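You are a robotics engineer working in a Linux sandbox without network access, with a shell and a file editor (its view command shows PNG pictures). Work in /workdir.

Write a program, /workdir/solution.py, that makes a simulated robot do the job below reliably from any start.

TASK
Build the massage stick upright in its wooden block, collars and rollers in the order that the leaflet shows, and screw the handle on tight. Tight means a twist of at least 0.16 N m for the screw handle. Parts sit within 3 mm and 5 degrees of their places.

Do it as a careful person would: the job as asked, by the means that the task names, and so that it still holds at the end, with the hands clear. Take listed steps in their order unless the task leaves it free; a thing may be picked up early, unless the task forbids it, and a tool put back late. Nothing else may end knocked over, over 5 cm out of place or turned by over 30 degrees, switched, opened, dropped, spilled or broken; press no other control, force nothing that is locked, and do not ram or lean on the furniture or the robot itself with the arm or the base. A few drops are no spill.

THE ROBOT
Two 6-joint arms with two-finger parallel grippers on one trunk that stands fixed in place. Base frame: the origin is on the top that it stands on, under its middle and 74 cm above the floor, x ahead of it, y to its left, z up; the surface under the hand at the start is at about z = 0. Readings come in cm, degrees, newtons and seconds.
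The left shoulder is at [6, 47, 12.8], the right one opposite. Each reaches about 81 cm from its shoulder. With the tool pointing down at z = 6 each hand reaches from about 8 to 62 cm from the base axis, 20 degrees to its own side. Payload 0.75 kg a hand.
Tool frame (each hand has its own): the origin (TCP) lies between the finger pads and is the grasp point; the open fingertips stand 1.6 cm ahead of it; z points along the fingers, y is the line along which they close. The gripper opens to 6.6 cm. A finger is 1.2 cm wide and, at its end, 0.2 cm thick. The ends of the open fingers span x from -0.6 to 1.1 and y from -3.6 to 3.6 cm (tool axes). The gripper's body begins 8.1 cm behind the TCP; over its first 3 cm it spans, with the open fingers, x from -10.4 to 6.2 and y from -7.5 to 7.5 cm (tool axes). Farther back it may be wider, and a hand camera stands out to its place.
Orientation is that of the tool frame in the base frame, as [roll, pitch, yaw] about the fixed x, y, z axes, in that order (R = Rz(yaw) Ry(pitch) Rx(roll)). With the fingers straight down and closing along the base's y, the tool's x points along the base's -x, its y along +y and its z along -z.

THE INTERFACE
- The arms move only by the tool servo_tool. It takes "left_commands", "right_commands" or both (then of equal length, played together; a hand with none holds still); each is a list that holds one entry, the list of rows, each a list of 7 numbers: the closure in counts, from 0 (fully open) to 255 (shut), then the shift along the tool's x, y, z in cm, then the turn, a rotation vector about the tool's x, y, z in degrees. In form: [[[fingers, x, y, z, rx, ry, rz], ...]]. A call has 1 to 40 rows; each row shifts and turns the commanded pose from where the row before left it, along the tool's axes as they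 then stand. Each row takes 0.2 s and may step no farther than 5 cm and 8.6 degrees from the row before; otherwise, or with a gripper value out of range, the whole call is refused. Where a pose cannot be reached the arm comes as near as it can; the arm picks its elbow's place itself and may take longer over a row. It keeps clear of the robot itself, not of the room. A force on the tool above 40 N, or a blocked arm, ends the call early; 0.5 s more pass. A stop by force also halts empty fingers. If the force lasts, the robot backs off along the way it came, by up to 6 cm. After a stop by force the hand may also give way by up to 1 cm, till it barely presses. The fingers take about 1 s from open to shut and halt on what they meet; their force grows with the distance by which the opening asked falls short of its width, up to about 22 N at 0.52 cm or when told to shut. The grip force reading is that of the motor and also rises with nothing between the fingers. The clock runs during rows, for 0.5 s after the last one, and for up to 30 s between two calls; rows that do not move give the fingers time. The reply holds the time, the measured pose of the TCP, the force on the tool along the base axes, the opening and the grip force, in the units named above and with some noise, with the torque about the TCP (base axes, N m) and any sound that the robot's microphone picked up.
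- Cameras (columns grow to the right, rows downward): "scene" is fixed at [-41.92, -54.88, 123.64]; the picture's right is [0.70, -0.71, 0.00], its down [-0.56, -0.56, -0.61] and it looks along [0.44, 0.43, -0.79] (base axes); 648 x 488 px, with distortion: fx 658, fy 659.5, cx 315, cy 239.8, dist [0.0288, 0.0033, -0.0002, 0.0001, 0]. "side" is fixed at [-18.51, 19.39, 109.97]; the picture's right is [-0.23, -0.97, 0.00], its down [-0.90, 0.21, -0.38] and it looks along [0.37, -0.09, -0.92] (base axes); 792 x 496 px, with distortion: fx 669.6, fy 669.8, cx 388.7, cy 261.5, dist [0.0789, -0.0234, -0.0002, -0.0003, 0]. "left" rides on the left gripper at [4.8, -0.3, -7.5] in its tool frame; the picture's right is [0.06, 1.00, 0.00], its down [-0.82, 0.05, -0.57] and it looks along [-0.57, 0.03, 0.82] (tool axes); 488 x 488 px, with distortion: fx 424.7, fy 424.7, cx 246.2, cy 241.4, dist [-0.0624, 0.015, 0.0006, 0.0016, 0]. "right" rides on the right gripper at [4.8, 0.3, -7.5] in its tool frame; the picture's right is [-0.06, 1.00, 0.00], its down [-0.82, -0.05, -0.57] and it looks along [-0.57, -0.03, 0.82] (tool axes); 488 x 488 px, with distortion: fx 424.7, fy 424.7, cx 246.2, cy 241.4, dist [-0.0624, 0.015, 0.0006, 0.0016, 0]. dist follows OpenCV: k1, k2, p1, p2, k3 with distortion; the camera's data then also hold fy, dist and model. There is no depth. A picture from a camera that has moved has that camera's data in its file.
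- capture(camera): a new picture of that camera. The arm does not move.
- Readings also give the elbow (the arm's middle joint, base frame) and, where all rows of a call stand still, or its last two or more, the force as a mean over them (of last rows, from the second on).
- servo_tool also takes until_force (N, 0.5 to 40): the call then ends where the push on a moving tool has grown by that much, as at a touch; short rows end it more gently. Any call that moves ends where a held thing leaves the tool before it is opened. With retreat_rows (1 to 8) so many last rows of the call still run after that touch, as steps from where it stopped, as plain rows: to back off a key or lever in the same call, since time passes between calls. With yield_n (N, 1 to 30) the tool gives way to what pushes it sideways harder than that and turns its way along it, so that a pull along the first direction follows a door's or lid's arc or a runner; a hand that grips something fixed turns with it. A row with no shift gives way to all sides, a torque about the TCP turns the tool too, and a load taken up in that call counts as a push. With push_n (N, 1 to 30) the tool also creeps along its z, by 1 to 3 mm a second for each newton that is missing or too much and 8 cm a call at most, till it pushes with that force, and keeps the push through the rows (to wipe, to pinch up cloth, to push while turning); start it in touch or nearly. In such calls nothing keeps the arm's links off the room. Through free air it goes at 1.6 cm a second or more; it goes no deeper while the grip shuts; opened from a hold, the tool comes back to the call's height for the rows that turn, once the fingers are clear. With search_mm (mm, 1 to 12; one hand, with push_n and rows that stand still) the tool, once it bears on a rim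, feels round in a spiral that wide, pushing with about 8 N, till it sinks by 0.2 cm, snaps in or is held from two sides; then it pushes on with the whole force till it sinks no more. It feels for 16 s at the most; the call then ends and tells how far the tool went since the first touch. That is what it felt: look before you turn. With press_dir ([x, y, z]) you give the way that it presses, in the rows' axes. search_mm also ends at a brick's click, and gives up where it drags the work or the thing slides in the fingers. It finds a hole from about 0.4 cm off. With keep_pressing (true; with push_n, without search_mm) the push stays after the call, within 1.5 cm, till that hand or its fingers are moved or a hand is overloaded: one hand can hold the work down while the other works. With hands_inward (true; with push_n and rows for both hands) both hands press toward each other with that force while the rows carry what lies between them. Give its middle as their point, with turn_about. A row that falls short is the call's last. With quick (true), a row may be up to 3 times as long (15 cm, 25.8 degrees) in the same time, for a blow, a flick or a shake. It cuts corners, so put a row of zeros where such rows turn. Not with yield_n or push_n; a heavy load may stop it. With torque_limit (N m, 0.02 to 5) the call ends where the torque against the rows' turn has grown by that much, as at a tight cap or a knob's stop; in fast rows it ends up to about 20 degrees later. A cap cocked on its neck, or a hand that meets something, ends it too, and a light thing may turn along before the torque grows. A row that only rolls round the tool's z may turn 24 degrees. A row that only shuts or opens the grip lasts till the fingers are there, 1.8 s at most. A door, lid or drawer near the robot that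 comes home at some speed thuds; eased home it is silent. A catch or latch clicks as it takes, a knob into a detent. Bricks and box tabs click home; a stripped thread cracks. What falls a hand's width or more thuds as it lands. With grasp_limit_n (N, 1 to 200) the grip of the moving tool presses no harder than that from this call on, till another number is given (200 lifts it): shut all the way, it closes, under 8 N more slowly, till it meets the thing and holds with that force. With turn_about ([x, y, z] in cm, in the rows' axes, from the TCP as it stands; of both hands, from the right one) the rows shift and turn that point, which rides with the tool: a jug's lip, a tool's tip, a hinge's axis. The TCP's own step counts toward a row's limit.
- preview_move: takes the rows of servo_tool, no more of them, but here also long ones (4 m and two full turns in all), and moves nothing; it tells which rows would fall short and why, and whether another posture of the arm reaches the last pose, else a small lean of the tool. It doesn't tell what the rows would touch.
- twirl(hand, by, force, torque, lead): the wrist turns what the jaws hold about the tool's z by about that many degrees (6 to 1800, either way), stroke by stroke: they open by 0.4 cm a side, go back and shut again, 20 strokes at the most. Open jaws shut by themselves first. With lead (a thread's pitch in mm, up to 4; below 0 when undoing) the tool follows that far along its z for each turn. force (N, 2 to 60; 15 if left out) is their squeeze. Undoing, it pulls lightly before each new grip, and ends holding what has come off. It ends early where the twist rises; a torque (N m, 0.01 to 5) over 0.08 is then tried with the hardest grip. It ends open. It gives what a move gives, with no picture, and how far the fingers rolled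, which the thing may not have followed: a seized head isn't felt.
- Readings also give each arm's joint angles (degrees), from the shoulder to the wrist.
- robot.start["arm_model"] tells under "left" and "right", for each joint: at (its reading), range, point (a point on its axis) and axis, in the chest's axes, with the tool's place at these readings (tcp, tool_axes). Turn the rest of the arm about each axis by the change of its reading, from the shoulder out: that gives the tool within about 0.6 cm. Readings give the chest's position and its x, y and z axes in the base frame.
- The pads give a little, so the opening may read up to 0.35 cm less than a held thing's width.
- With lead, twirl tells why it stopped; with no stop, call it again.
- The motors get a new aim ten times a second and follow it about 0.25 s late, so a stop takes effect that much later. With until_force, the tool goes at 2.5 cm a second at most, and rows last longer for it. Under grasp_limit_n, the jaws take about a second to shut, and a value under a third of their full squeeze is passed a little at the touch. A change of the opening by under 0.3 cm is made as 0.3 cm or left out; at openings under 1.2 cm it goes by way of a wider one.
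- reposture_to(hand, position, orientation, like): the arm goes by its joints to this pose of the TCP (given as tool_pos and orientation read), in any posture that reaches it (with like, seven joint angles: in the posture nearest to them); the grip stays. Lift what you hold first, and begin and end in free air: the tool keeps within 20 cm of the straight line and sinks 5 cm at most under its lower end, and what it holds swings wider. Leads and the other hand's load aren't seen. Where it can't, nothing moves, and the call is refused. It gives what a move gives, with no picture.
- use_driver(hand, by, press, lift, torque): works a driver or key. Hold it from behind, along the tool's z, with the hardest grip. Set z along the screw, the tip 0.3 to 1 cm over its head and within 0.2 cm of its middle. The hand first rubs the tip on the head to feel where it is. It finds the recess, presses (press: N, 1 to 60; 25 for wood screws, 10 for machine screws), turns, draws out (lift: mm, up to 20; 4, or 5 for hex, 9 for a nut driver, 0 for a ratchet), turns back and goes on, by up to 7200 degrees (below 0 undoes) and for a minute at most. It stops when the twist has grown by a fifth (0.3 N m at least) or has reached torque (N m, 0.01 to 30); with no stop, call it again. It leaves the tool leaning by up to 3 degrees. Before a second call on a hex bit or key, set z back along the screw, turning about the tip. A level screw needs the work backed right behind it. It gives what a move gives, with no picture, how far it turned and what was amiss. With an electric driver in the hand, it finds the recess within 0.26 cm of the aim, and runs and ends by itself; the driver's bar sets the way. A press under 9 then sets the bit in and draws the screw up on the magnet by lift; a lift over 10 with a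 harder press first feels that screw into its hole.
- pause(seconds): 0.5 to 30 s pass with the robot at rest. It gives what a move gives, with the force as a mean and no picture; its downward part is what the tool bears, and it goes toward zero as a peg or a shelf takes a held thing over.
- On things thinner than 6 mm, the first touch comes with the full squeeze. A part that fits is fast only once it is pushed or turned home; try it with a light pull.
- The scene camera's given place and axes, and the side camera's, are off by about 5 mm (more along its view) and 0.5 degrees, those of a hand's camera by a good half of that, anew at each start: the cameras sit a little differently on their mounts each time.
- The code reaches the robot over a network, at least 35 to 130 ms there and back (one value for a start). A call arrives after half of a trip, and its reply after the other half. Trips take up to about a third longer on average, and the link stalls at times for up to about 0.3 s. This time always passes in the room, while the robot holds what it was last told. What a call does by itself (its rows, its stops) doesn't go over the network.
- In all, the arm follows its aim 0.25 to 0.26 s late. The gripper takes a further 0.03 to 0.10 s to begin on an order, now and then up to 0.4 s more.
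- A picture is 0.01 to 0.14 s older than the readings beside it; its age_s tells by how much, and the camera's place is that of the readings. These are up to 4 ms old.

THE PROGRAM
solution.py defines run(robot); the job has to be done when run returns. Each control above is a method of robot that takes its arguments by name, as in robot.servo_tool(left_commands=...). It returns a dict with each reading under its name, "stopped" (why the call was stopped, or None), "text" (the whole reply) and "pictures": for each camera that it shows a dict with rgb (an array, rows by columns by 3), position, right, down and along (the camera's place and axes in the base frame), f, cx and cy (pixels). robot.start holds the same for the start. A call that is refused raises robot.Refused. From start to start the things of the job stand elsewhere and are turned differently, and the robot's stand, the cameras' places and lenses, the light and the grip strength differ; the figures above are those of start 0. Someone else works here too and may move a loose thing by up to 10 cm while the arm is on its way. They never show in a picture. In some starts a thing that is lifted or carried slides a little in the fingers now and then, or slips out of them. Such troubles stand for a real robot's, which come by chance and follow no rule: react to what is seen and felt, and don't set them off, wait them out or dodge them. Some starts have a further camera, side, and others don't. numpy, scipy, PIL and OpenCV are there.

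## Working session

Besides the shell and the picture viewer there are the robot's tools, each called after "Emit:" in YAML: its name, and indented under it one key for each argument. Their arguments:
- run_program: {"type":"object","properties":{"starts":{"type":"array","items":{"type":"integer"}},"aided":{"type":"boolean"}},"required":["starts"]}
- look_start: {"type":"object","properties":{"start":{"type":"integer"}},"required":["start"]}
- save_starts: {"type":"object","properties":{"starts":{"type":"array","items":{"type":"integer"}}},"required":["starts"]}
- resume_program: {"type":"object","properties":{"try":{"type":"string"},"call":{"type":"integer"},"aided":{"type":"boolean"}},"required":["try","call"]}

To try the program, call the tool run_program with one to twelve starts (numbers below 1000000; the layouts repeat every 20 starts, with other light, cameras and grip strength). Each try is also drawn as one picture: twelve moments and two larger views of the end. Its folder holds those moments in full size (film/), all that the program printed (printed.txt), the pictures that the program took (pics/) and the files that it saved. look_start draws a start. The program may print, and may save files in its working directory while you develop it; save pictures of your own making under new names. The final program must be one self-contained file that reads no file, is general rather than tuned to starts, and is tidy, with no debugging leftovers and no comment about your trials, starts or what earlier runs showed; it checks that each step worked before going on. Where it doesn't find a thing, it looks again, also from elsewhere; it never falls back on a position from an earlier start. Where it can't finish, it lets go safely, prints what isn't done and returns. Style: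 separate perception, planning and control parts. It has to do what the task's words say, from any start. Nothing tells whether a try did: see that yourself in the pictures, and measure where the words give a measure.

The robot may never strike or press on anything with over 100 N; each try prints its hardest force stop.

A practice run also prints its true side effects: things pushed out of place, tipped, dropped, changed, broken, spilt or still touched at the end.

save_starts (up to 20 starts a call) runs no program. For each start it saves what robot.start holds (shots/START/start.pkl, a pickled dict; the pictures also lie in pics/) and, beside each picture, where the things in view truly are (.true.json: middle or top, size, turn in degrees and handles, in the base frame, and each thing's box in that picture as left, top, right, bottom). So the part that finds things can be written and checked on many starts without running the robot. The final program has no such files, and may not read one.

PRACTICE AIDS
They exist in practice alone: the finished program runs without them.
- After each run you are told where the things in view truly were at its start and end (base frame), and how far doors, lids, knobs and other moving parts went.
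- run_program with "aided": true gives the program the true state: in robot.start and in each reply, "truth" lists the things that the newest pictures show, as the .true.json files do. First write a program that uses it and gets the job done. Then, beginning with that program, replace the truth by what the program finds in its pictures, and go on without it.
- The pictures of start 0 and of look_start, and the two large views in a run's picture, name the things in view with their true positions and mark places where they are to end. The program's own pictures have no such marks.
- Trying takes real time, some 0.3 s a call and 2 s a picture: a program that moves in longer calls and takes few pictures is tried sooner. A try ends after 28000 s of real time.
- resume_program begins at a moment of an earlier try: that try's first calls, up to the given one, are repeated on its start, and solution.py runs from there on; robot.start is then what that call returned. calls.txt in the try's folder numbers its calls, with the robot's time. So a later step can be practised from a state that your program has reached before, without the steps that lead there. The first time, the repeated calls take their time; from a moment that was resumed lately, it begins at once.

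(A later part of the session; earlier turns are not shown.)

```bash
cd /workdir && cat src/c_planning.py
```

```text
# ======================================================================================
# Planning
# ======================================================================================

# Balls (x, y, z, radius) in the tool frame: one finger from its inner face, and the rest of the hand.
FINGER_BALLS = np.array([(0.5, 0.15, 0.9, 0.55), (0.3, 0.4, -0.6, 0.9), (0.1, 0.8, -2.4, 1.4), (0, 1.1, -4.6, 2.0)])
HAND_BALLS = np.array([(-8.9, 0, -11.6, 3.0), (-5.5, 0, -12.5, 2.2), (4.9, 0, -8, 1.6), (-1, 0, -12, 3.2),
                       (-0.7, 0, -16, 3.5), (0, 0, -20, 4.5)] + [(-0.5, y, -8.3, 2.2) for y in (-5.5, -2, 2, 5.5)])
APPROACH, RETREAT, CARRYING_HEIGHT = 9.0, 7.0, 8.5
REARMOST, MIDWAY, FOREMOST = -17.0, 21.0, 54.0
# The handle in the frame of the hand that turns it.
TURNING_GRIP = Part("handle", PAD + hand_axes(0, 60)[2], hand_axes(0, 60)[2])


def from_segment(points, a, b):
    along = np.clip(np.sum((points - a) * (b - a), -1) / np.maximum(norm(b - a) ** 2, 1e-9), 0, 1)
    return norm(points - a - along[..., None] * (b - a))


def capsule(a, b, radius):
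    return lambda points: from_segment(points, np.asarray(a, float), np.asarray(b, float)) - radius


def spheres(centres, radii):
    return lambda points: (norm(points[..., None, :] - centres) - radii).min(-1)


def outside(gaps):
    return norm(np.maximum(gaps, 0)) + np.minimum(gaps.max(-1), 0)


def drum(centre, radius, top):
    return lambda points: outside(np.stack([norm((points - centre) * FLAT) - radius, points[..., 2] - top], -1))


def box(frame, half):
    return lambda points: outside(np.abs((points - frame[:3, 3]) @ frame[:3, :3]) - half)


def easel(place):
    facing = about(2, place[2])
    middle, top = page_points(place, [(0, PAGE_HEIGHT / 2), (0, PAGE_HEIGHT)])
    return [box(pose(middle, facing @ about(1, -PAGE_LEAN)), (0.6, PAGE_WIDTH / 2, PAGE_HEIGHT / 2)),
            box(pose(place * FLAT - EASEL_DEPTH / 2 * facing[:, 0], facing), (EASEL_DEPTH / 2, PAGE_WIDTH / 2, 0.6)),
            box(pose(top * FLAT - 2 * facing[:, 0], facing), (3.0, PAGE_WIDTH / 2, top[2]))]


def distance(obstacles, points):
    return np.min([obstacle(points) for obstacle in obstacles], 0)


def opening(kind):
    return 2 * RADIUS[kind] + 2.0


def backed(tool, length):
    return tool @ pose([0.0, 0.0, -length])


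def hazard(tool, load):
    """The cost of moving through tool poses. A load is best kept low, level and over the middle of the table."""
    x, z = tool[..., 0, 3], tool[..., 2, 3]
    slant = norm(tool[..., :2, :3] @ load.axis) * (load.kind in RINGS)
    return 1 + 0.045 * np.maximum(z - CARRYING_HEIGHT, 1) * np.maximum(np.abs(x - MIDWAY), 6) * (1 + 12 * slant)


def cheapest_route(cost, passable):
    """The nodes from node 0 to node 1 of a graph whose edges are checked only when a route takes them."""
    while True:
        before = dijkstra(cost, indices=0, return_predecessors=True)[1]
        if before[1] < 0:
            raise NoWay("there is no free way for the arm")
        route = [1]
        while route[0]:
            route.insert(0, before[route[0]])
        blocked = [(a, b) for a, b in zip(route, route[1:]) if not passable(a, b)]
        if not blocked:
            return route
        for a, b in blocked:
            cost[a, b] = cost[b, a] = 0


class Scene:
    """What is known of the things on the table."""

    def __init__(self, shoulders):
        self.fixtures = [drum(np.zeros(3), 4.8, 6.0), capsule((0, 0, 6), (0, 0, 9), 3.6),
                         capsule((0, 0, 8), (-15, 0, 55), 2.4), capsule((-11, -5, 66), (-11, 5, 66), 8.0)]
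        for shoulder in shoulders:
            self.fixtures += [drum(shoulder, 10.6, 0.8), drum(shoulder, 6.3, 9.0), drum(shoulder, 5.0, 16.0),
                              box(pose(shoulder * FLAT - [14, 0, 0]), (6.5, 5.5, 6.5))]
        self.bases = [lathe([(0, 4.8), (5, 4.8), (9, 3.6)], 16)]
        self.bases += [shoulder * FLAT + lathe(profile, 16) for shoulder in shoulders
                       for profile in ([(0, 10.6), (0.8, 10.6)], [(0, 6.3), (9, 6.3), (16, 5)])]
        self.parts, self.stack = [], []
        self.foot = self.plate = self.stud = self.leaflet = None
        self.mapped = False

    @property
    def rod_axis(self):
        return unit(self.stud - self.foot.centre)

    @property
    def stack_top(self):
        return STACK_FOOT + sum(2 * HALF[kind] for kind in self.stack)

    def loose(self, kind):
        return [part for part in self.parts if part.kind == kind and part.sure]

    def doubt(self, kind):
        """The parts of that kind count again only once they have been seen anew."""
        for part in self.loose(kind):
            part.sure = False

    def contradicts(self, part):
        return any(other.kind != part.kind or abs(other.axis @ part.axis) < 0.7
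                   for other in self.parts if norm(other.centre - part.centre) < 2.0)

    def on_rod(self, height):
        return self.stud + (height - STUD_TOP) * self.rod_axis

    def move_stud(self, stud):
        """The rod can lean a little in its block; beyond that the block has to stand elsewhere."""
        lean = (stud - self.foot.centre) * FLAT
        shift = unit(lean) * max(norm(lean) - 0.7, 0)
        self.stud, self.foot, self.plate = stud, self.foot.moved(pose(shift)), shifted(self.plate, shift)

    def stick(self):
        return [capsule(self.foot.centre, self.on_rod(STUD_TOP - 0.6), 1.0),
                capsule(self.foot.centre, self.on_rod(self.stack_top - 1.2), 2.3)]

    def obstacles(self, without=None):
        """Everything to keep clear of, without one part or without the "stick"."""
        found = list(self.fixtures)
        for part in self.parts:
            if not isinstance(without, Part) or norm(part.centre - without.centre) > 1.5:
                reach = max(HALF[part.kind] - 1.2, 0) * part.axis
                found.append(drum(part.centre, RADIUS[part.kind], part.centre[2] + part.rest) if part.upright
                             else capsule(part.centre - reach, part.centre + reach, 2.2))
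        if self.foot is not None:
            found += [box(self.plate, (PLATE_HALF, PLATE_HALF, PLATE_TOP)),
                      drum(self.foot.centre, SOCKET_RADIUS, SOCKET_TOP)] + (self.stick() if without != "stick" else [])
        return found + (easel(self.leaflet) if self.leaflet is not None else [])

    def screen(self, view):
        """The view without the robot's bases, the stick and the leaflet."""
        heights = (PLATE_TOP, SOCKET_TOP, STACK_FOOT, self.stack_top, STUD_TOP)
        stick = [np.vstack([self.on_rod(z) + lathe([(0, radius)], 12) for z in ends])
                 for radius, *ends in zip((SOCKET_RADIUS, 1.9, 2.3, 1.1), heights, heights[1:])]
        page = page_points(self.leaflet, grid((-PAGE_WIDTH / 2, PAGE_WIDTH / 2), (0, PAGE_HEIGHT)))
        return view.without(self.bases + stick + [page])

    def shows(self, view, spots):
        """For each spot of the table, whether the view shows all round it."""
        return sample(self.screen(view).clear, view.project(spots[:, None] + lathe([(0, 1.5), (0, 5)], 8))).min(1) > 0.5

    def take_in(self, view):
        """Drops the parts in whose place the view shows bare wood, and adds those that it shows.

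        A part is sure once it has been seen in two views.
        """
        def gone(part):
            return share([view], "wood", part.centre + lathe([(0, 1.0)], 8)).mean() > 0.54

        known = self.parts = [part for part in self.parts if not gone(part)]
        screened = self.screen(view)
        seen = [part for part in find_parts(screened) if on_wood(screened, part)]
        for part in sorted(seen, key=lambda part: part.quality):
            level = PLATE_TOP * (np.abs(carry(np.linalg.inv(self.plate), part.centre)[:2]).max() < PLATE_HALF)
            part = Part(part.kind, view.on_level(unit(part.centre - view.position), level + part.rest),
                        part.axis, part.quality)
            for other in known:
                if other.kind == part.kind and norm(other.centre - part.centre) < 2.8:
                    other.sure = part.sure = True
            rivals = [other for other in self.parts if norm(other.centre - part.centre) < 2.8]
            prevails = all(rival.quality < part.quality + 0.15 for rival in rivals)
            if prevails and distance(self.fixtures, part.centre + 1.5 * UP) > 0:
                self.parts = [other for other in self.parts if other not in rivals] + [part]
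        return seen


class Planner:
    """Chooses postures and paths for an arm. An arm has a chain, a calibration, a posture and a load."""

    def __init__(self, scene, arms):
        self.scene, self.arms = scene, arms
        self.random = np.random.default_rng(0)

    @staticmethod
    def balls(arm, q, load, width=OPEN):
        """The centres and radii of balls that cover the hand, its load and the arm, for each posture."""
        local = [HAND_BALLS] + [(FINGER_BALLS + [0, width / 2, 0, 0]) * [1, side, 1, 1] for side in (-1, 1)]
        if load is not None:
            along = max(HALF[load.kind] - 1.2, 0) * np.linspace(-1, 1, 4)
            local += [[np.r_[load.centre + t * load.axis, RADIUS[load.kind] + 0.3] for t in along]]
        local = np.vstack(local)
        elbow, wrist, tool, _ = arm.chain.links(q)
        links = [elbow + t * (wrist - elbow) for t in (0, 0.17, 0.34, 0.5, 0.67, 0.84)]
        links += [elbow + t * (arm.chain.shoulder - elbow) for t in (0.17, 0.34, 0.5)]
        hand = local[:, :3] @ np.swapaxes(tool[:, :3, :3], 1, 2) + tool[:, None, :3, 3]
        return np.hstack([hand, np.stack(links, 1)]), np.r_[local[:, 3], 6, 4.5, 4, 3.5, 3.5, 3.5, 6, 5, 4]

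    def surroundings(self, arm, without=None):
        other = self.other(arm)
        centres, radii = self.balls(other, other.posture[None], other.load)
        return self.scene.obstacles(without) + [spheres(centres[0], radii)]

    def other(self, arm):
        return self.arms[1 - self.arms.index(arm)]

    def clearance(self, arm, q, load=None, without=None, floor=-np.inf):
        """The least gap between the arm and anything else, for each posture."""
        part = without if isinstance(without, Part) else load
        centres, radii = self.balls(arm, q, load, opening(part.kind) if part else OPEN)
        gaps = distance(self.surroundings(arm, without), centres) - radii
        heights = centres[..., 2] - radii
        table = np.minimum(heights[:, :len(HAND_BALLS)].min(1), heights[:, :-3].min(1) - floor)
        elbow, wrist = centres[:, -9], centres[:, 5]
        upper_arm = from_segment(centres[:, :-9], arm.chain.shoulder, elbow[:, None]) - radii[:-9] - 2.5
        forearm = 2 * (from_segment(centres[:, 0], elbow, wrist) - 5.8)
        ahead = arm.chain.tool(q)[:, 0, 3]
        return np.min([gaps.min(1), table, upper_arm.min(1), forearm, ahead - REARMOST, FOREMOST - ahead], 0)

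    def ranked(self, arm, options, load=None, without=None, least=0.4, spare=4.0):
        """Of the options (lists of tool poses), those the arm can take up, as (merit, option), the best first."""
        fit = []
        for option in options:
            q = np.array([arm.chain.solve(tool) for tool in option])
            slack = arm.chain.slack(arm.calibration.read(q))
            if slack > spare and np.abs(np.diff(q, axis=0)).max(initial=0) < 100:
                gap = self.clearance(arm, q, load, without).min()
                if gap > least:
                    effort = np.abs(q[0] - arm.posture).max() / 400 + np.abs(q[:, 3]).max() / 300
                    fit.append((1.5 * np.sqrt(min(gap, 4.0)) + min(slack, 24) / 12 - effort, option))
        return best_first(fit)

    def waypoints(self, arm, start, goal):
        """Postures by which a path may go; with a load also ones that keep it level, low or as high as an end."""
        chain = arm.chain
        ends = chain.tool(np.array([start, goal]))
        between = start + self.random.random((200, 1)) * (goal - start)
        between += self.random.normal(size=between.shape) * [22, 22, 25, 15, 18, 25]
        tools = [shifted(end, rise * UP) for end in ends for rise in (4, 9, 16, 26)]
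        low, high = sorted(ends, key=lambda end: end[2, 3])
        for tool in chain.tool(between[:150]) if arm.load else ():
            axes = about(2, heading(tool[:3, 1]) - heading(low[:3, 1])) @ low[:3, :3]
            tools += [pose(tool[:3, 3] * FLAT + height * UP, axes) for height in (CARRYING_HEIGHT, high[2, 3])]
        raised = [np.r_[q[0], -25, 100, q[3:]] for q in (start, goal)]
        return np.vstack([between, raised, [chain.solve(tool) for tool in tools]])

    def path(self, arm, goal):
        """The corners of a free path in joint space."""
        chain, ends = arm.chain, np.array([arm.posture, goal])
        floor = 0.0 if self.scene.mapped else STUD_TOP
        levers = np.radians([40, 45, 35, 15, 18, 6])
        end_gaps = self.clearance(arm, ends, arm.load, floor=floor) - 0.3

        def free(q):
            wanted = np.minimum(3.0, (end_gaps + 0.15 * norm((q[:, None] - ends) * levers)).min(1))
            return self.clearance(arm, q, arm.load, floor=floor) > wanted

        def passable(a, b):
            return free(np.linspace(nodes[a], nodes[b], int(length[a, b] / 1.5))).all()

        nodes = self.waypoints(arm, *ends)
        nodes = np.vstack([ends, nodes[free(nodes) & [chain.slack(q) > 8 for q in nodes]]])
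        length, weight = norm((nodes[:, None] - nodes) * levers) + 3.0, 1.0
        if arm.load:
            weight = hazard(chain.tool(0.79 * nodes[:, None] + 0.21 * nodes), arm.load)
        return nodes[cheapest_route(length * (weight + np.transpose(weight)), passable)]

    def lookouts(self, arm, point, length, dips, azimuths=range(0, 360, 10)):
        """Tool poses from which the hand's camera has the point in plain sight, the best first."""
        obstacles, options = self.surroundings(arm), []
        for dip, azimuth in grid(dips, azimuths):
            axes = about(2, azimuth - 90) @ about(0, -90 - dip)
            eye = point - length * axes[:, 2]
            if distance(obstacles, np.linspace(eye, point - 5 * axes[:, 2], 14)).min() > 0.5:
                cameras = [pose(eye, axes @ about(2, roll)) for roll in (0, 180)]
                options += [[camera @ np.linalg.inv(arm.calibration.mount)] for camera in cameras]
        return [option[0] for _, option in self.ranked(arm, options, arm.load, least=3.0)]

    def search_spots(self):
        """Spots that cover as much of the table as the hands can reach."""
        spots = grid(range(-9, 58, 6), range(-60, 61, 6), [1]) + self.random.uniform(-3, 3, 3) * FLAT
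        reach = np.min([norm((spots - arm.chain.shoulder) * FLAT) for arm in self.arms], 0)
        return spots[(distance(self.scene.obstacles(), spots) > 0) & (reach < 64)]

    def grasps(self, arm, part, for_mounting=True):
        """Ways to take a part, as (merit, pose). For mounting, the camera gets to look down its axis."""
        handle = part.kind == "handle"
        if part.upright:
            azimuths, tilts, leans, places = range(0, 360, 10), [60] if handle else [36, 26], [0], [-1]
        else:
            azimuths = heading(part.axis) + grid((0, 180), (0, -9, 9)).sum(1)
            tilts, leans, places = [-30], range(-24, 25, 12), [-1]
        if not for_mounting:
            tilts = [60] if handle and part.upright else range(-45, 46, 15)
            leans, places = {*leans, -12, 12}, [-1, -2.7, 2.7]
        tips, options = np.vstack([finger[:2] for finger in fingers(opening(part.kind))]), []
        for azimuth, tilt, lean, place in grid(azimuths, tilts, leans, places if handle else [0]):
            axes = rotation(lean * towards(azimuth)) @ hand_axes(azimuth, tilt)
            tool = pose(part.centre + place * part.axis - axes @ PAD, axes)
            low = carry(tool, tips)[:, 2].min() - (part.centre[2] - part.rest)
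            tool = backed(tool, max(0.3 - low, 0) / -axes[2, 2])
            options.append([backed(tool, APPROACH), backed(tool, 3.0), shifted(tool, 5 * UP), tool])
        return best_first((merit - 8 * abs(tool[:3, 1] @ part.axis) - 4 * abs(tool[2, 1]), tool) for merit, (*_, tool)
                          in self.ranked(arm, options, without=part, least=0.4 if for_mounting else 0.1))

    def over_rod(self, load, azimuth, height):
        """The tool pose that holds the load in line with the rod, its mouth at that height."""
        ahead = unit(UP - load.axis[2] * load.axis)
        axes = swing(UP, self.scene.rod_axis) @ about(2, azimuth) @ [ahead, np.cross(load.axis, ahead), load.axis]
        return pose(self.scene.on_rod(height) - axes @ load.mouth, axes)

    def turning(self, azimuth):
        """The tool pose in which the handle on the rod is turned."""
        return self.over_rod(TURNING_GRIP, azimuth, STUD_TOP - 0.8)

    def above_stud(self, arm, azimuth):
        """The tool pose in which the camera looks straight down the rod, past any load."""
        axes = hand_axes(azimuth, 55)
        return pose(self.scene.stud + 14.5 * UP - axes @ arm.calibration.mount[:3, 3], axes)

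    def mountings(self, arm, load):
        """Azimuths from which the load can go on the rod, as (merit, azimuth); the handle needs room to turn."""
        tilt, leeway = (60, 14) if load.kind == "handle" else (30, 48)
        if load.axis @ hand_axes(0, tilt)[2] < np.cos(np.radians(leeway)) or norm(load.centre - PAD) > 2.5:
            return []
        options = []
        for azimuth in heading(self.scene.stud - arm.chain.shoulder) + np.arange(-90, 91, 5):
            turns = (0, 20, 40) if load.kind == "handle" else (0,)
            options.append([self.above_stud(arm, azimuth), self.over_rod(load, azimuth, STUD_TOP + 3)]
                           + [backed(self.over_rod(load, azimuth, STUD_TOP - 2), RETREAT)]
                           + [self.over_rod(load, azimuth - turn, STUD_TOP - 2) for turn in turns])
        return [(merit, heading(option[0][:3, 2])) for merit, option in self.ranked(arm, options, load, "stick", 1.5)]

    def fetchings(self, parts):
        """The ways to bring one of the parts straight to the rod, as (merit, arm, part, grasp)."""
        found = []
        for arm, part in itertools.product(self.arms, parts):
            best = {}
            for merit, grasp in self.grasps(arm, part):
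                load = gripped(part, grasp)
                slant = tuple(load.axis.round(1))
                if slant not in best:
                    best[slant] = self.mountings(arm, load)[:1]
                found += [(merit + 0.5 * ease - 4 * (1 - part.quality), arm, part, grasp) for ease, _ in best[slant]]
        return best_first(found)

    def set_downs(self, arm, load):
        """Tool poses that lay the load on the table, as flat as the hand can, where it is easy to fetch."""
        def hanging(tilt):
            return load.moved(pose(np.zeros(3), hand_axes(0, tilt)))

        lying = load.kind == "handle"
        tilt = (min if lying else max)(range(-44, 37, 2), key=lambda tilt: abs(hanging(tilt).axis[2]))
        low = min(surface(hanging(tilt))[:, 2].min(), (FINGER[:2] @ hand_axes(0, tilt)[2]).min() - 0.2)
        level = pose(-hanging(tilt).centre * FLAT - low * UP, hand_axes(0, tilt))
        spots = grid(np.arange(8, 38, 3), np.arange(-30, 31, 3), [0])
        room = np.minimum(distance(self.scene.obstacles(), spots), 9) - 0.04 * norm(spots - [24, 0, 0])
        for spot in spots[np.argsort(-room)[:40:2]]:
            tools = [pose(spot, about(2, turn)) @ level for turn in range(0, 360, 30)]
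            for _, (_, tool) in self.ranked(arm, [[shifted(tool, 6 * UP), tool] for tool in tools], load, least=1.5):
                if any(way[0] > 6 for way in self.fetchings([load.moved(tool).settled()])):
                    yield tool

    def stroke(self, arm, load, azimuth):
        """The widest range of azimuths round the given one through which the hand can turn the handle."""
        def end(step):
            reached = azimuth
            while abs(reached - azimuth) < 100 and self.ranked(
                    arm, [[self.over_rod(load, a, STUD_TOP - 1) for a in (reached, reached + 2 * step)]],
                    without="stick", least=2.0):
                reached += step
            return reached

        first, last = end(4), end(-4)
        spare = max(first - last - 100, 0) / 2
        return first - spare, last + spare

    def holds(self, arm):
        """Ways to hold the rod's own handle from the side, each as a pose before it and the pose at it."""
        options = []
        for azimuth, tilt in grid(range(0, 360, 10), (-75, -62)):
            tool = backed(pose(self.scene.foot.centre - 0.4 * UP, hand_axes(azimuth, tilt)), 0.2)
            options.append([backed(tool, RETREAT), tool])
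        return [option for _, option in self.ranked(arm, options, without="stick", least=0.3)]


def as_load(part, tool):
    """The part in the tool's frame; a ring's axis is taken to point to the camera's side."""
    load = part.moved(np.linalg.inv(tool))
    if load.kind != "handle" and load.axis @ [1, 0, -1] < 0:
        load.axis = -load.axis
    return load


def gripped(part, tool):
    """The load as the closing fingers square it up."""
    load = as_load(part, tool)
    return Part(load.kind, load.centre * [1, 0, 1], unit(load.axis * [1, 0, 1]))
```

```bash
cd /workdir && cat src/d_control.py src/a_geometry.py
```

```text
# ======================================================================================
# Control
# ======================================================================================

SHUT = 255


def closure_for(width):
    return round(SHUT * (1 - width / OPEN))


def camera_pose(picture):
    axes = np.column_stack([picture[name] for name in ("right", "down", "along")])
    return pose(picture["position"], Rotation.from_matrix(axes).as_matrix())


class Link:
    """The robot and its newest readings."""

    def __init__(self, robot):
        self.robot, self.reply = robot, robot.start

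    def ask(self, control, **arguments):
        try:
            return getattr(self.robot, control)(**arguments)
        except self.robot.Refused as refusal:
            raise Setback(f"a call was refused: {refusal}") from refusal

    def move(self, **arguments):
        self.reply = self.ask("servo_tool", **arguments)
        return self.reply["stopped"]


class Arm:
    """One arm, moved by where its tool truly is. Every move is told as a step from the measured pose."""

    def __init__(self, link, side):
        self.link, self.side = link, side
        self.chain = Chain(link.reply["arm_model"][side], link.reply["chest position"])
        self.calibration = Calibration(self.chain, np.linalg.inv(self.measured) @ camera_pose(self.picture()))
        self.closure, self.load, self.wood = 0, None, None

    def reading(self, name):
        return np.array(self.link.reply[f"{self.side}_{name}"], float)

    @property
    def measured(self):
        return pose(self.reading("tool_pos"), Rotation.from_euler("xyz", self.reading("orientation"), True).as_matrix())

    @property
    def posture(self):
        return self.calibration.true(self.chain.solve(self.measured))

    @property
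    def tool(self):
        return self.chain.tool(self.posture)

    def picture(self):
        return self.link.ask("capture", camera=self.side)["pictures"][self.side]

    def read_at(self, picture):
        return self.chain.solve(camera_pose(picture) @ np.linalg.inv(self.calibration.nominal))

    def view(self, picture, past_load=True):
        view = View(picture, self.calibration.camera(self.read_at(picture)), self.wood)
        view.tool = view.frame @ np.linalg.inv(self.calibration.mount)
        for finger in fingers(self.reading("grip_width") + 0.1 * (self.closure == SHUT)):
            view.hide(carry(view.tool, finger))
        if self.load and past_load:
            view.hide(surface(self.load.moved(view.tool)))
        seen_view(view)  #D
        return view

    def commands(self, postures):
        tools = [self.measured] + list(self.chain.tool(self.calibration.read(np.array(postures))))
        steps = [np.linalg.inv(a) @ b for a, b in zip(tools, tools[1:])]
        return [[self.closure] + np.r_[step[:3, 3], rotation_vector(step[:3, :3])].round(3).tolist() for step in steps]

    def play(self, postures, **options):
        """Runs through the postures, one a row. Gives why the arm was stopped, or None."""
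        rows = self.commands(postures)
        for first in range(0, len(rows), 40):
            if stopped := self.link.move(**{f"{self.side}_commands": [rows[first:first + 40]]}, **options):
                return stopped
        return None

    def admits(self, tool):
        """Whether the robot, which keeps well clear of its own body, lets the hand come down to that pose."""
        inner = shifted(tool, 0.4 * unit((self.chain.shoulder - tool[:3, 3]) * FLAT))
        way = [*np.linspace(self.posture, self.chain.solve(backed(tool, APPROACH)), 4)[1:], self.chain.solve(inner)]
        text = self.link.ask("preview_move", **{f"{self.side}_commands": [self.commands(way)]})["text"]
        log('    admits', tool[:3, 3], tool[2, :3], text[:200].replace('short by', 'off'))  #D
        return not ("body" in text and "no clear posture" in text)

    def rows(self, posture_at, step, turn):
        """Postures along a way from 0 to 1, so close that no row shifts or turns the tool too far."""
        count = 1
        while True:
            postures = np.array([posture_at(t) for t in np.linspace(0, 1, count + 1)])
            tools = self.chain.tool(postures)
            turns = norm(rotation_vector(np.swapaxes(tools[:-1, :3, :3], 1, 2) @ tools[1:, :3, :3]))
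            excess = max(norm(np.diff(tools[:, :3, 3], axis=0)).max() / step, turns.max() / turn)
            if excess <= 1:
                return list(postures[1:])
            count = int(count * excess) + 1

    def sweep(self, corners):
        """Runs through the corners of a path in joint space, and a little way back if it is stopped."""
        postures = [q for a, b in zip(corners, corners[1:]) for q in self.rows(lambda t: a + t * (b - a), 3.0, 7.5)]
        stopped = self.play(postures)
        if stopped:
            passed = [corners[0]] + postures[:np.argmin(norm(postures - self.posture))]
            self.play(self.rows(lambda t: self.posture + t * (passed[-2:][0] - self.posture), 2.0, 6.0))
        self.expect_free(stopped)

    def rise(self, height):
        """Leans back till the hand is that high."""
        goal = self.posture
        while self.chain.tool(goal)[2, 3] < height and goal[1] > -45:
            goal = goal - [0, 1, 0.3 * np.sign(goal[2] - 50), 0, 0.5 * np.sign(goal[4] - 100), 0]
        self.sweep([self.posture, goal])

    def straight(self, goal, step):
        start = self.tool
        shift, turn = goal[:3, 3] - start[:3, 3], rotation_vector(goal[:3, :3] @ start[:3, :3].T)
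        return self.rows(lambda t: self.chain.solve(pose(start[:3, 3] + t * shift, rotation(t * turn) @ start[:3, :3])),
                         step, 6.0)

    def line(self, goal):
        self.expect_free(self.play(self.straight(goal, 2.0)))

    def arc(self, goal, centre, pace, **options):
        """Swings to the pose round an upright axis through the centre."""
        start = self.tool
        turn = rotation_vector(goal[:3, :3] @ start[:3, :3].T)
        drift = goal[:3, 3] - pivoted(start, rotation(turn), centre)[:3, 3]

        def posture_at(t):
            return self.chain.solve(shifted(pivoted(start, rotation(t * turn), centre), t * drift))

        return self.play(self.rows(posture_at, 2.0, pace), **options)

    def expect_free(self, stopped):
        if stopped:
            raise Setback(f"the {self.side} arm was stopped: {stopped}")

    def miss(self, goal):
        return goal[:3, 3] - self.tool[:3, 3]

    def settle(self, goal, tolerance, tries=4):
        """Goes to the pose and steps on by what is missing, as the joints' friction holds the arm back."""
        for _ in range(tries):
            if norm(self.miss(goal)) < tolerance and norm(rotation_vector(goal[:3, :3].T @ self.tool[:3, :3])) < 2:
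                break
            self.line(goal)
            log('      settle', self.miss(goal), self.chain.solve(goal) - self.posture)  #D

    def creep(self, goal, way, step, patience=1.3):
        """Closes in on the pose in short steps along a line. Gives how far short of it the arm was held up."""
        lag, stopped = 0.0, None
        while (left := self.miss(goal) @ way) > 0.08 and lag < patience and not stopped:
            stride, aside = min(step, left + 0.04), self.miss(goal) - left * way
            stopped = self.play(self.straight(shifted(goal, (stride - left) * way - 0.35 * aside), 0.3))
            lag = max(lag + stride - (left - self.miss(goal) @ way), 0)
            log('      creep', self.miss(goal) - (self.miss(goal) @ way) * way, round(self.miss(goal) @ way, 2), 'lag', round(lag, 2), self.reading('force'))  #D
        return left

    def grip(self, closure):
        self.closure = closure
        self.play([self.posture] * 3)

    def grips(self, kind):
        widest = 2 * max(RADIUS[kind], FLANGE * (kind == "handle"))
        return self.closure == SHUT and 2 * RADIUS[kind] - 0.7 < self.reading("grip_width") < widest + 0.25
"""Threads the collars and rollers of a massage stick on its rod and screws the handle on tight.

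Lengths are in cm, angles in degrees; a pose is a 4 x 4 matrix in the base frame.
"""
import itertools
from contextlib import suppress
from copy import copy
from dataclasses import dataclass

import cv2
import numpy as np
from scipy.optimize import least_squares
from scipy.sparse.csgraph import dijkstra
from scipy.spatial.transform import Rotation

# ======================================================================================
# The kit
# ======================================================================================

FLANGE, BULGE = 1.8, 1.25
# Each shape is a list of convex pieces, each piece a list of (distance along the axis from the
# middle, radius). A handle's axis points from its threaded mouth to its closed end; the "foot"
# is as much of the rod's own handle as shows above the block.
PROFILES = {
    "collar": [[(-0.5, 1.42), (-0.42, 1.5), (0.42, 1.5), (0.5, 1.42)]],
    "smooth": [[(-1.2, 1.8), (-1.05, 1.93), (-0.6, 2.04), (0.6, 2.04), (1.05, 1.93), (1.2, 1.8)]],
    "ribbed": [[(-1.2, 1.8), (-0.9, 2.04), (0.9, 2.04), (1.2, 1.8)]],
    "knobbly": [[(-1.2, 1.75), (-0.65, 2.02), (0.65, 2.02), (1.2, 1.75)]],
    "handle": [[(-4.7, 1.7), (-4.6, FLANGE), (-3.95, FLANGE), (-3.85, 1.7)]] + [
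        [(min(bulge + d, 4.7), 1.46 + 0.04 * np.cos(5 * d)) for d in (-0.7, -0.3, -0.15, 0, 0.15, 0.3, 0.7)]
        for bulge in np.arange(-2.93, 4.7, BULGE)],
    "foot": [[(2.8, 1.7), (2.7, FLANGE), (2.05, FLANGE), (1.95, 1.7)], [(1.95, 1.47), (-2.8, 1.47)]],
}
HALF = {"collar": 0.5, "smooth": 1.2, "ribbed": 1.2, "knobbly": 1.2, "handle": 4.7, "foot": 2.8}
RADIUS = {"collar": 1.5, "smooth": 2.05, "ribbed": 2.05, "knobbly": 2.05, "handle": 1.5, "foot": 1.5}
COLOUR = {"collar": "pale", "smooth": "pale", "ribbed": "teal", "knobbly": "orange", "handle": "dark", "foot": "dark"}
RINGS = ("collar", "smooth", "ribbed", "knobbly")
PLATE_HALF, PLATE_TOP = 6.0, 1.2
SOCKET_RADIUS, SOCKET_TOP = 3.25, 4.6
STACK_FOOT = 10.2
FOOT_MIDDLE = STACK_FOOT - HALF["foot"]
STUD_TOP = 28.0
# The handle's mouth over the last collar when it is set on the stud and when it is home; the turn in between.
GAP_SEATED, GAP_HOME, THREAD = 0.9, 0.2, 2200.0
PAGE_WIDTH, PAGE_HEIGHT, PAGE_LEAN, EASEL_DEPTH = 42.0, 30.0, 28.0, 19.3
# The middles (across, up) of the leaflet's panels that add a roller, between those for the two collars.
ROLLER_PANELS = np.array([(10.0 * (panel % 4) - 15, 23.0 - 8.8 * (panel // 4)) for panel in range(2, 8)])
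# The dark disc in the leaflet's last panel.
DISC, DISC_RADIUS = np.array([15.1, 5.0]), 3.5

# ======================================================================================
# Geometry
# ======================================================================================

UP = np.array([0.0, 0.0, 1.0])
FLAT = np.array([1.0, 1.0, 0.0])


class Setback(Exception):
    """A step did not work out."""


class NoWay(Setback):
    """No free path leads to a pose."""


def norm(v):
    return np.linalg.norm(v, axis=-1)


def unit(v):
    return np.asarray(v, float) / np.maximum(norm(v), 1e-9)[..., None]


def heading(v):
    return np.degrees(np.arctan2(v[1], v[0]))


def towards(angle):
    return np.array([np.cos(np.radians(angle)), np.sin(np.radians(angle)), 0.0])


def about(axis, angle):
    """Rotations about the x (0), y (1) or z (2) axis."""
    angle = np.radians(angle)
    i, j = (axis + 1) % 3, (axis + 2) % 3
    m = np.zeros(np.shape(angle) + (3, 3))
    m[..., axis, axis] = 1
    m[..., i, i] = m[..., j, j] = np.cos(angle)
    m[..., j, i], m[..., i, j] = np.sin(angle), -np.sin(angle)
    return m


def rotation(vector):
    return Rotation.from_rotvec(vector, degrees=True).as_matrix()


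def rotation_vector(matrix):
    return Rotation.from_matrix(matrix).as_rotvec(degrees=True)


def swing(a, b):
    """The smallest rotation that takes direction a to direction b."""
    normal = np.cross(a, b)
    return rotation(unit(normal) * np.degrees(np.arctan2(norm(normal), np.dot(a, b))))


def basis(axis):
    """A rotation whose third column is the given axis."""
    x = unit(np.cross([0.0, 1.0, 0.0] if abs(axis[2]) > 0.7 else UP, axis))
    return np.column_stack([x, np.cross(axis, x), axis])


def pose(position, axes=np.eye(3)):
    m = np.zeros(np.shape(position)[:-1] + (4, 4))
    m[..., :3, :3], m[..., :3, 3], m[..., 3, 3] = axes, position, 1
    return m


def carry(frame, points):
    return np.asarray(points) @ frame[:3, :3].T + frame[:3, 3]


def shifted(frame, offset):
    return pose(offset) @ frame


def pivoted(frame, axes, centre):
    return pose(centre - axes @ centre, axes) @ frame


def hand_axes(azimuth, tilt):
    """Fingers down, the camera's side facing azimuth, the fingertips swung that way by tilt."""
    return about(2, azimuth) @ about(1, -tilt) @ np.diag([1.0, -1.0, -1.0])


def circle(count):
    a = np.arange(count) * 2 * np.pi / count
    return np.column_stack([np.cos(a), np.sin(a)])


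def lathe(profile, count=72):
    return np.vstack([np.column_stack([r * circle(count), np.full(count, z)]) for z, r in profile])


def grid(*ranges):
    return np.array(list(itertools.product(*ranges)), float)


def best_first(entries):
    return sorted(entries, key=lambda entry: -entry[0])


@dataclass(eq=False)
class Part:
    kind: str
    centre: np.ndarray
    axis: np.ndarray
    quality: float = 1.0
    sure: bool = False

    def moved(self, frame):
        return Part(self.kind, carry(frame, self.centre), frame[:3, :3] @ self.axis, self.quality)

    @property
    def mouth(self):
        return self.centre - HALF[self.kind] * self.axis

    @property
    def upright(self):
        return abs(self.axis[2]) > 0.7

    @property
    def rest(self):
        """The height of its middle over what it lies on."""
        extent = np.vstack(PROFILES[self.kind]) @ [self.axis[2], norm(self.axis[:2])]
        return extent.max() - 0.15 * (self.kind == "handle")

    def settled(self):
        """As it comes to lie on the table: a ring on its face, the handle on its side."""
        part = Part(self.kind, self.centre * FLAT, unit(self.axis * FLAT) if self.kind == "handle" else UP)
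        return part.moved(pose(part.rest * UP))


class Chain:
    """An arm's kinematics. Joints: heading, lean, elbow, forearm roll, wrist pitch, wrist roll."""

    MOVING = [0, 1, 3, 4, 5, 6]

    def __init__(self, model, chest):
        points = np.array(model["point"] + [model["tcp"]]) + chest
        self.shoulder = points[1]
        self.upper, self.fore, self.hand = norm(np.diff(points[[1, 3, 5, 7]], axis=0))
        sense = np.sign(model["axis"][0][2])
        rise = points[3] - points[1]
        crook = np.degrees(np.arctan2(rise @ towards(sense * model["at"][0]), rise[2])) - model["at"][1]
        self.low, self.high = np.array(model["range"])[self.MOVING].T + [0, crook, -crook, 0, 0, 0]
        self.low[2], self.low[4] = 12.0, 6.0

    def links(self, q):
        """Elbow, wrist, tool pose and joint axes, for one posture or many."""
        q = np.moveaxis(q, -1, 0)
        base = about(2, q[0])
        elbow = self.shoulder + self.upper * (base @ about(1, q[1]))[..., 2]
        fore = base @ about(1, q[1] + q[2]) @ about(2, q[3])
        wrist = elbow + self.fore * fore[..., 2]
        tool = fore @ about(1, q[4]) @ about(2, q[5])
        axes = [base[..., 2], base[..., 1], base[..., 1], fore[..., 2], fore[..., 1], tool[..., 2]]
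        return elbow, wrist, pose(wrist + self.hand * tool[..., 2], tool), np.stack(axes, -2)

    def tool(self, q):
        return self.links(q)[2]

    def load(self, q):
        """The rough moment of the arm's weight about each joint, in N m."""
        elbow, wrist, tool, axes = self.links(q)
        hand = 0.09 * tool[..., :3, :3] @ [-1.2, 0.0, 8.0]
        fore = hand + 0.13 * (wrist - elbow)
        upper = fore + 0.22 * (elbow - self.shoulder)
        return np.sum(np.cross(UP, np.stack([upper, upper, fore, hand, hand, hand], -2)) * axes, -1)

    def solve(self, tool):
        """The elbow-up posture for a tool pose; the arm is stretched where it is out of reach."""
        x, y, z = tool[:3, 3] - self.hand * tool[:3, 2] - self.shoulder
        cosine = (x * x + y * y + z * z - self.upper ** 2 - self.fore ** 2) / (2 * self.upper * self.fore)
        bend = np.arccos(np.clip(cosine, -1, 1))
        lean = np.arctan2(np.hypot(x, y), z) - np.arctan2(np.sin(bend), self.upper / self.fore + np.cos(bend))
        arm = np.degrees([np.arctan2(y, x), lean, bend])
        m = (about(2, arm[0]) @ about(1, arm[1] + arm[2])).T @ tool[:3, :3]
        wrist = [np.arctan2(m[1, 2], m[0, 2]), np.arccos(np.clip(m[2, 2], -1, 1)), np.arctan2(m[2, 1], -m[2, 0])]
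        return np.r_[arm, np.degrees(wrist)]

    def slack(self, q):
        """How far the nearest joint is from its end."""
        return np.minimum(q - self.low, self.high - q).min()
```

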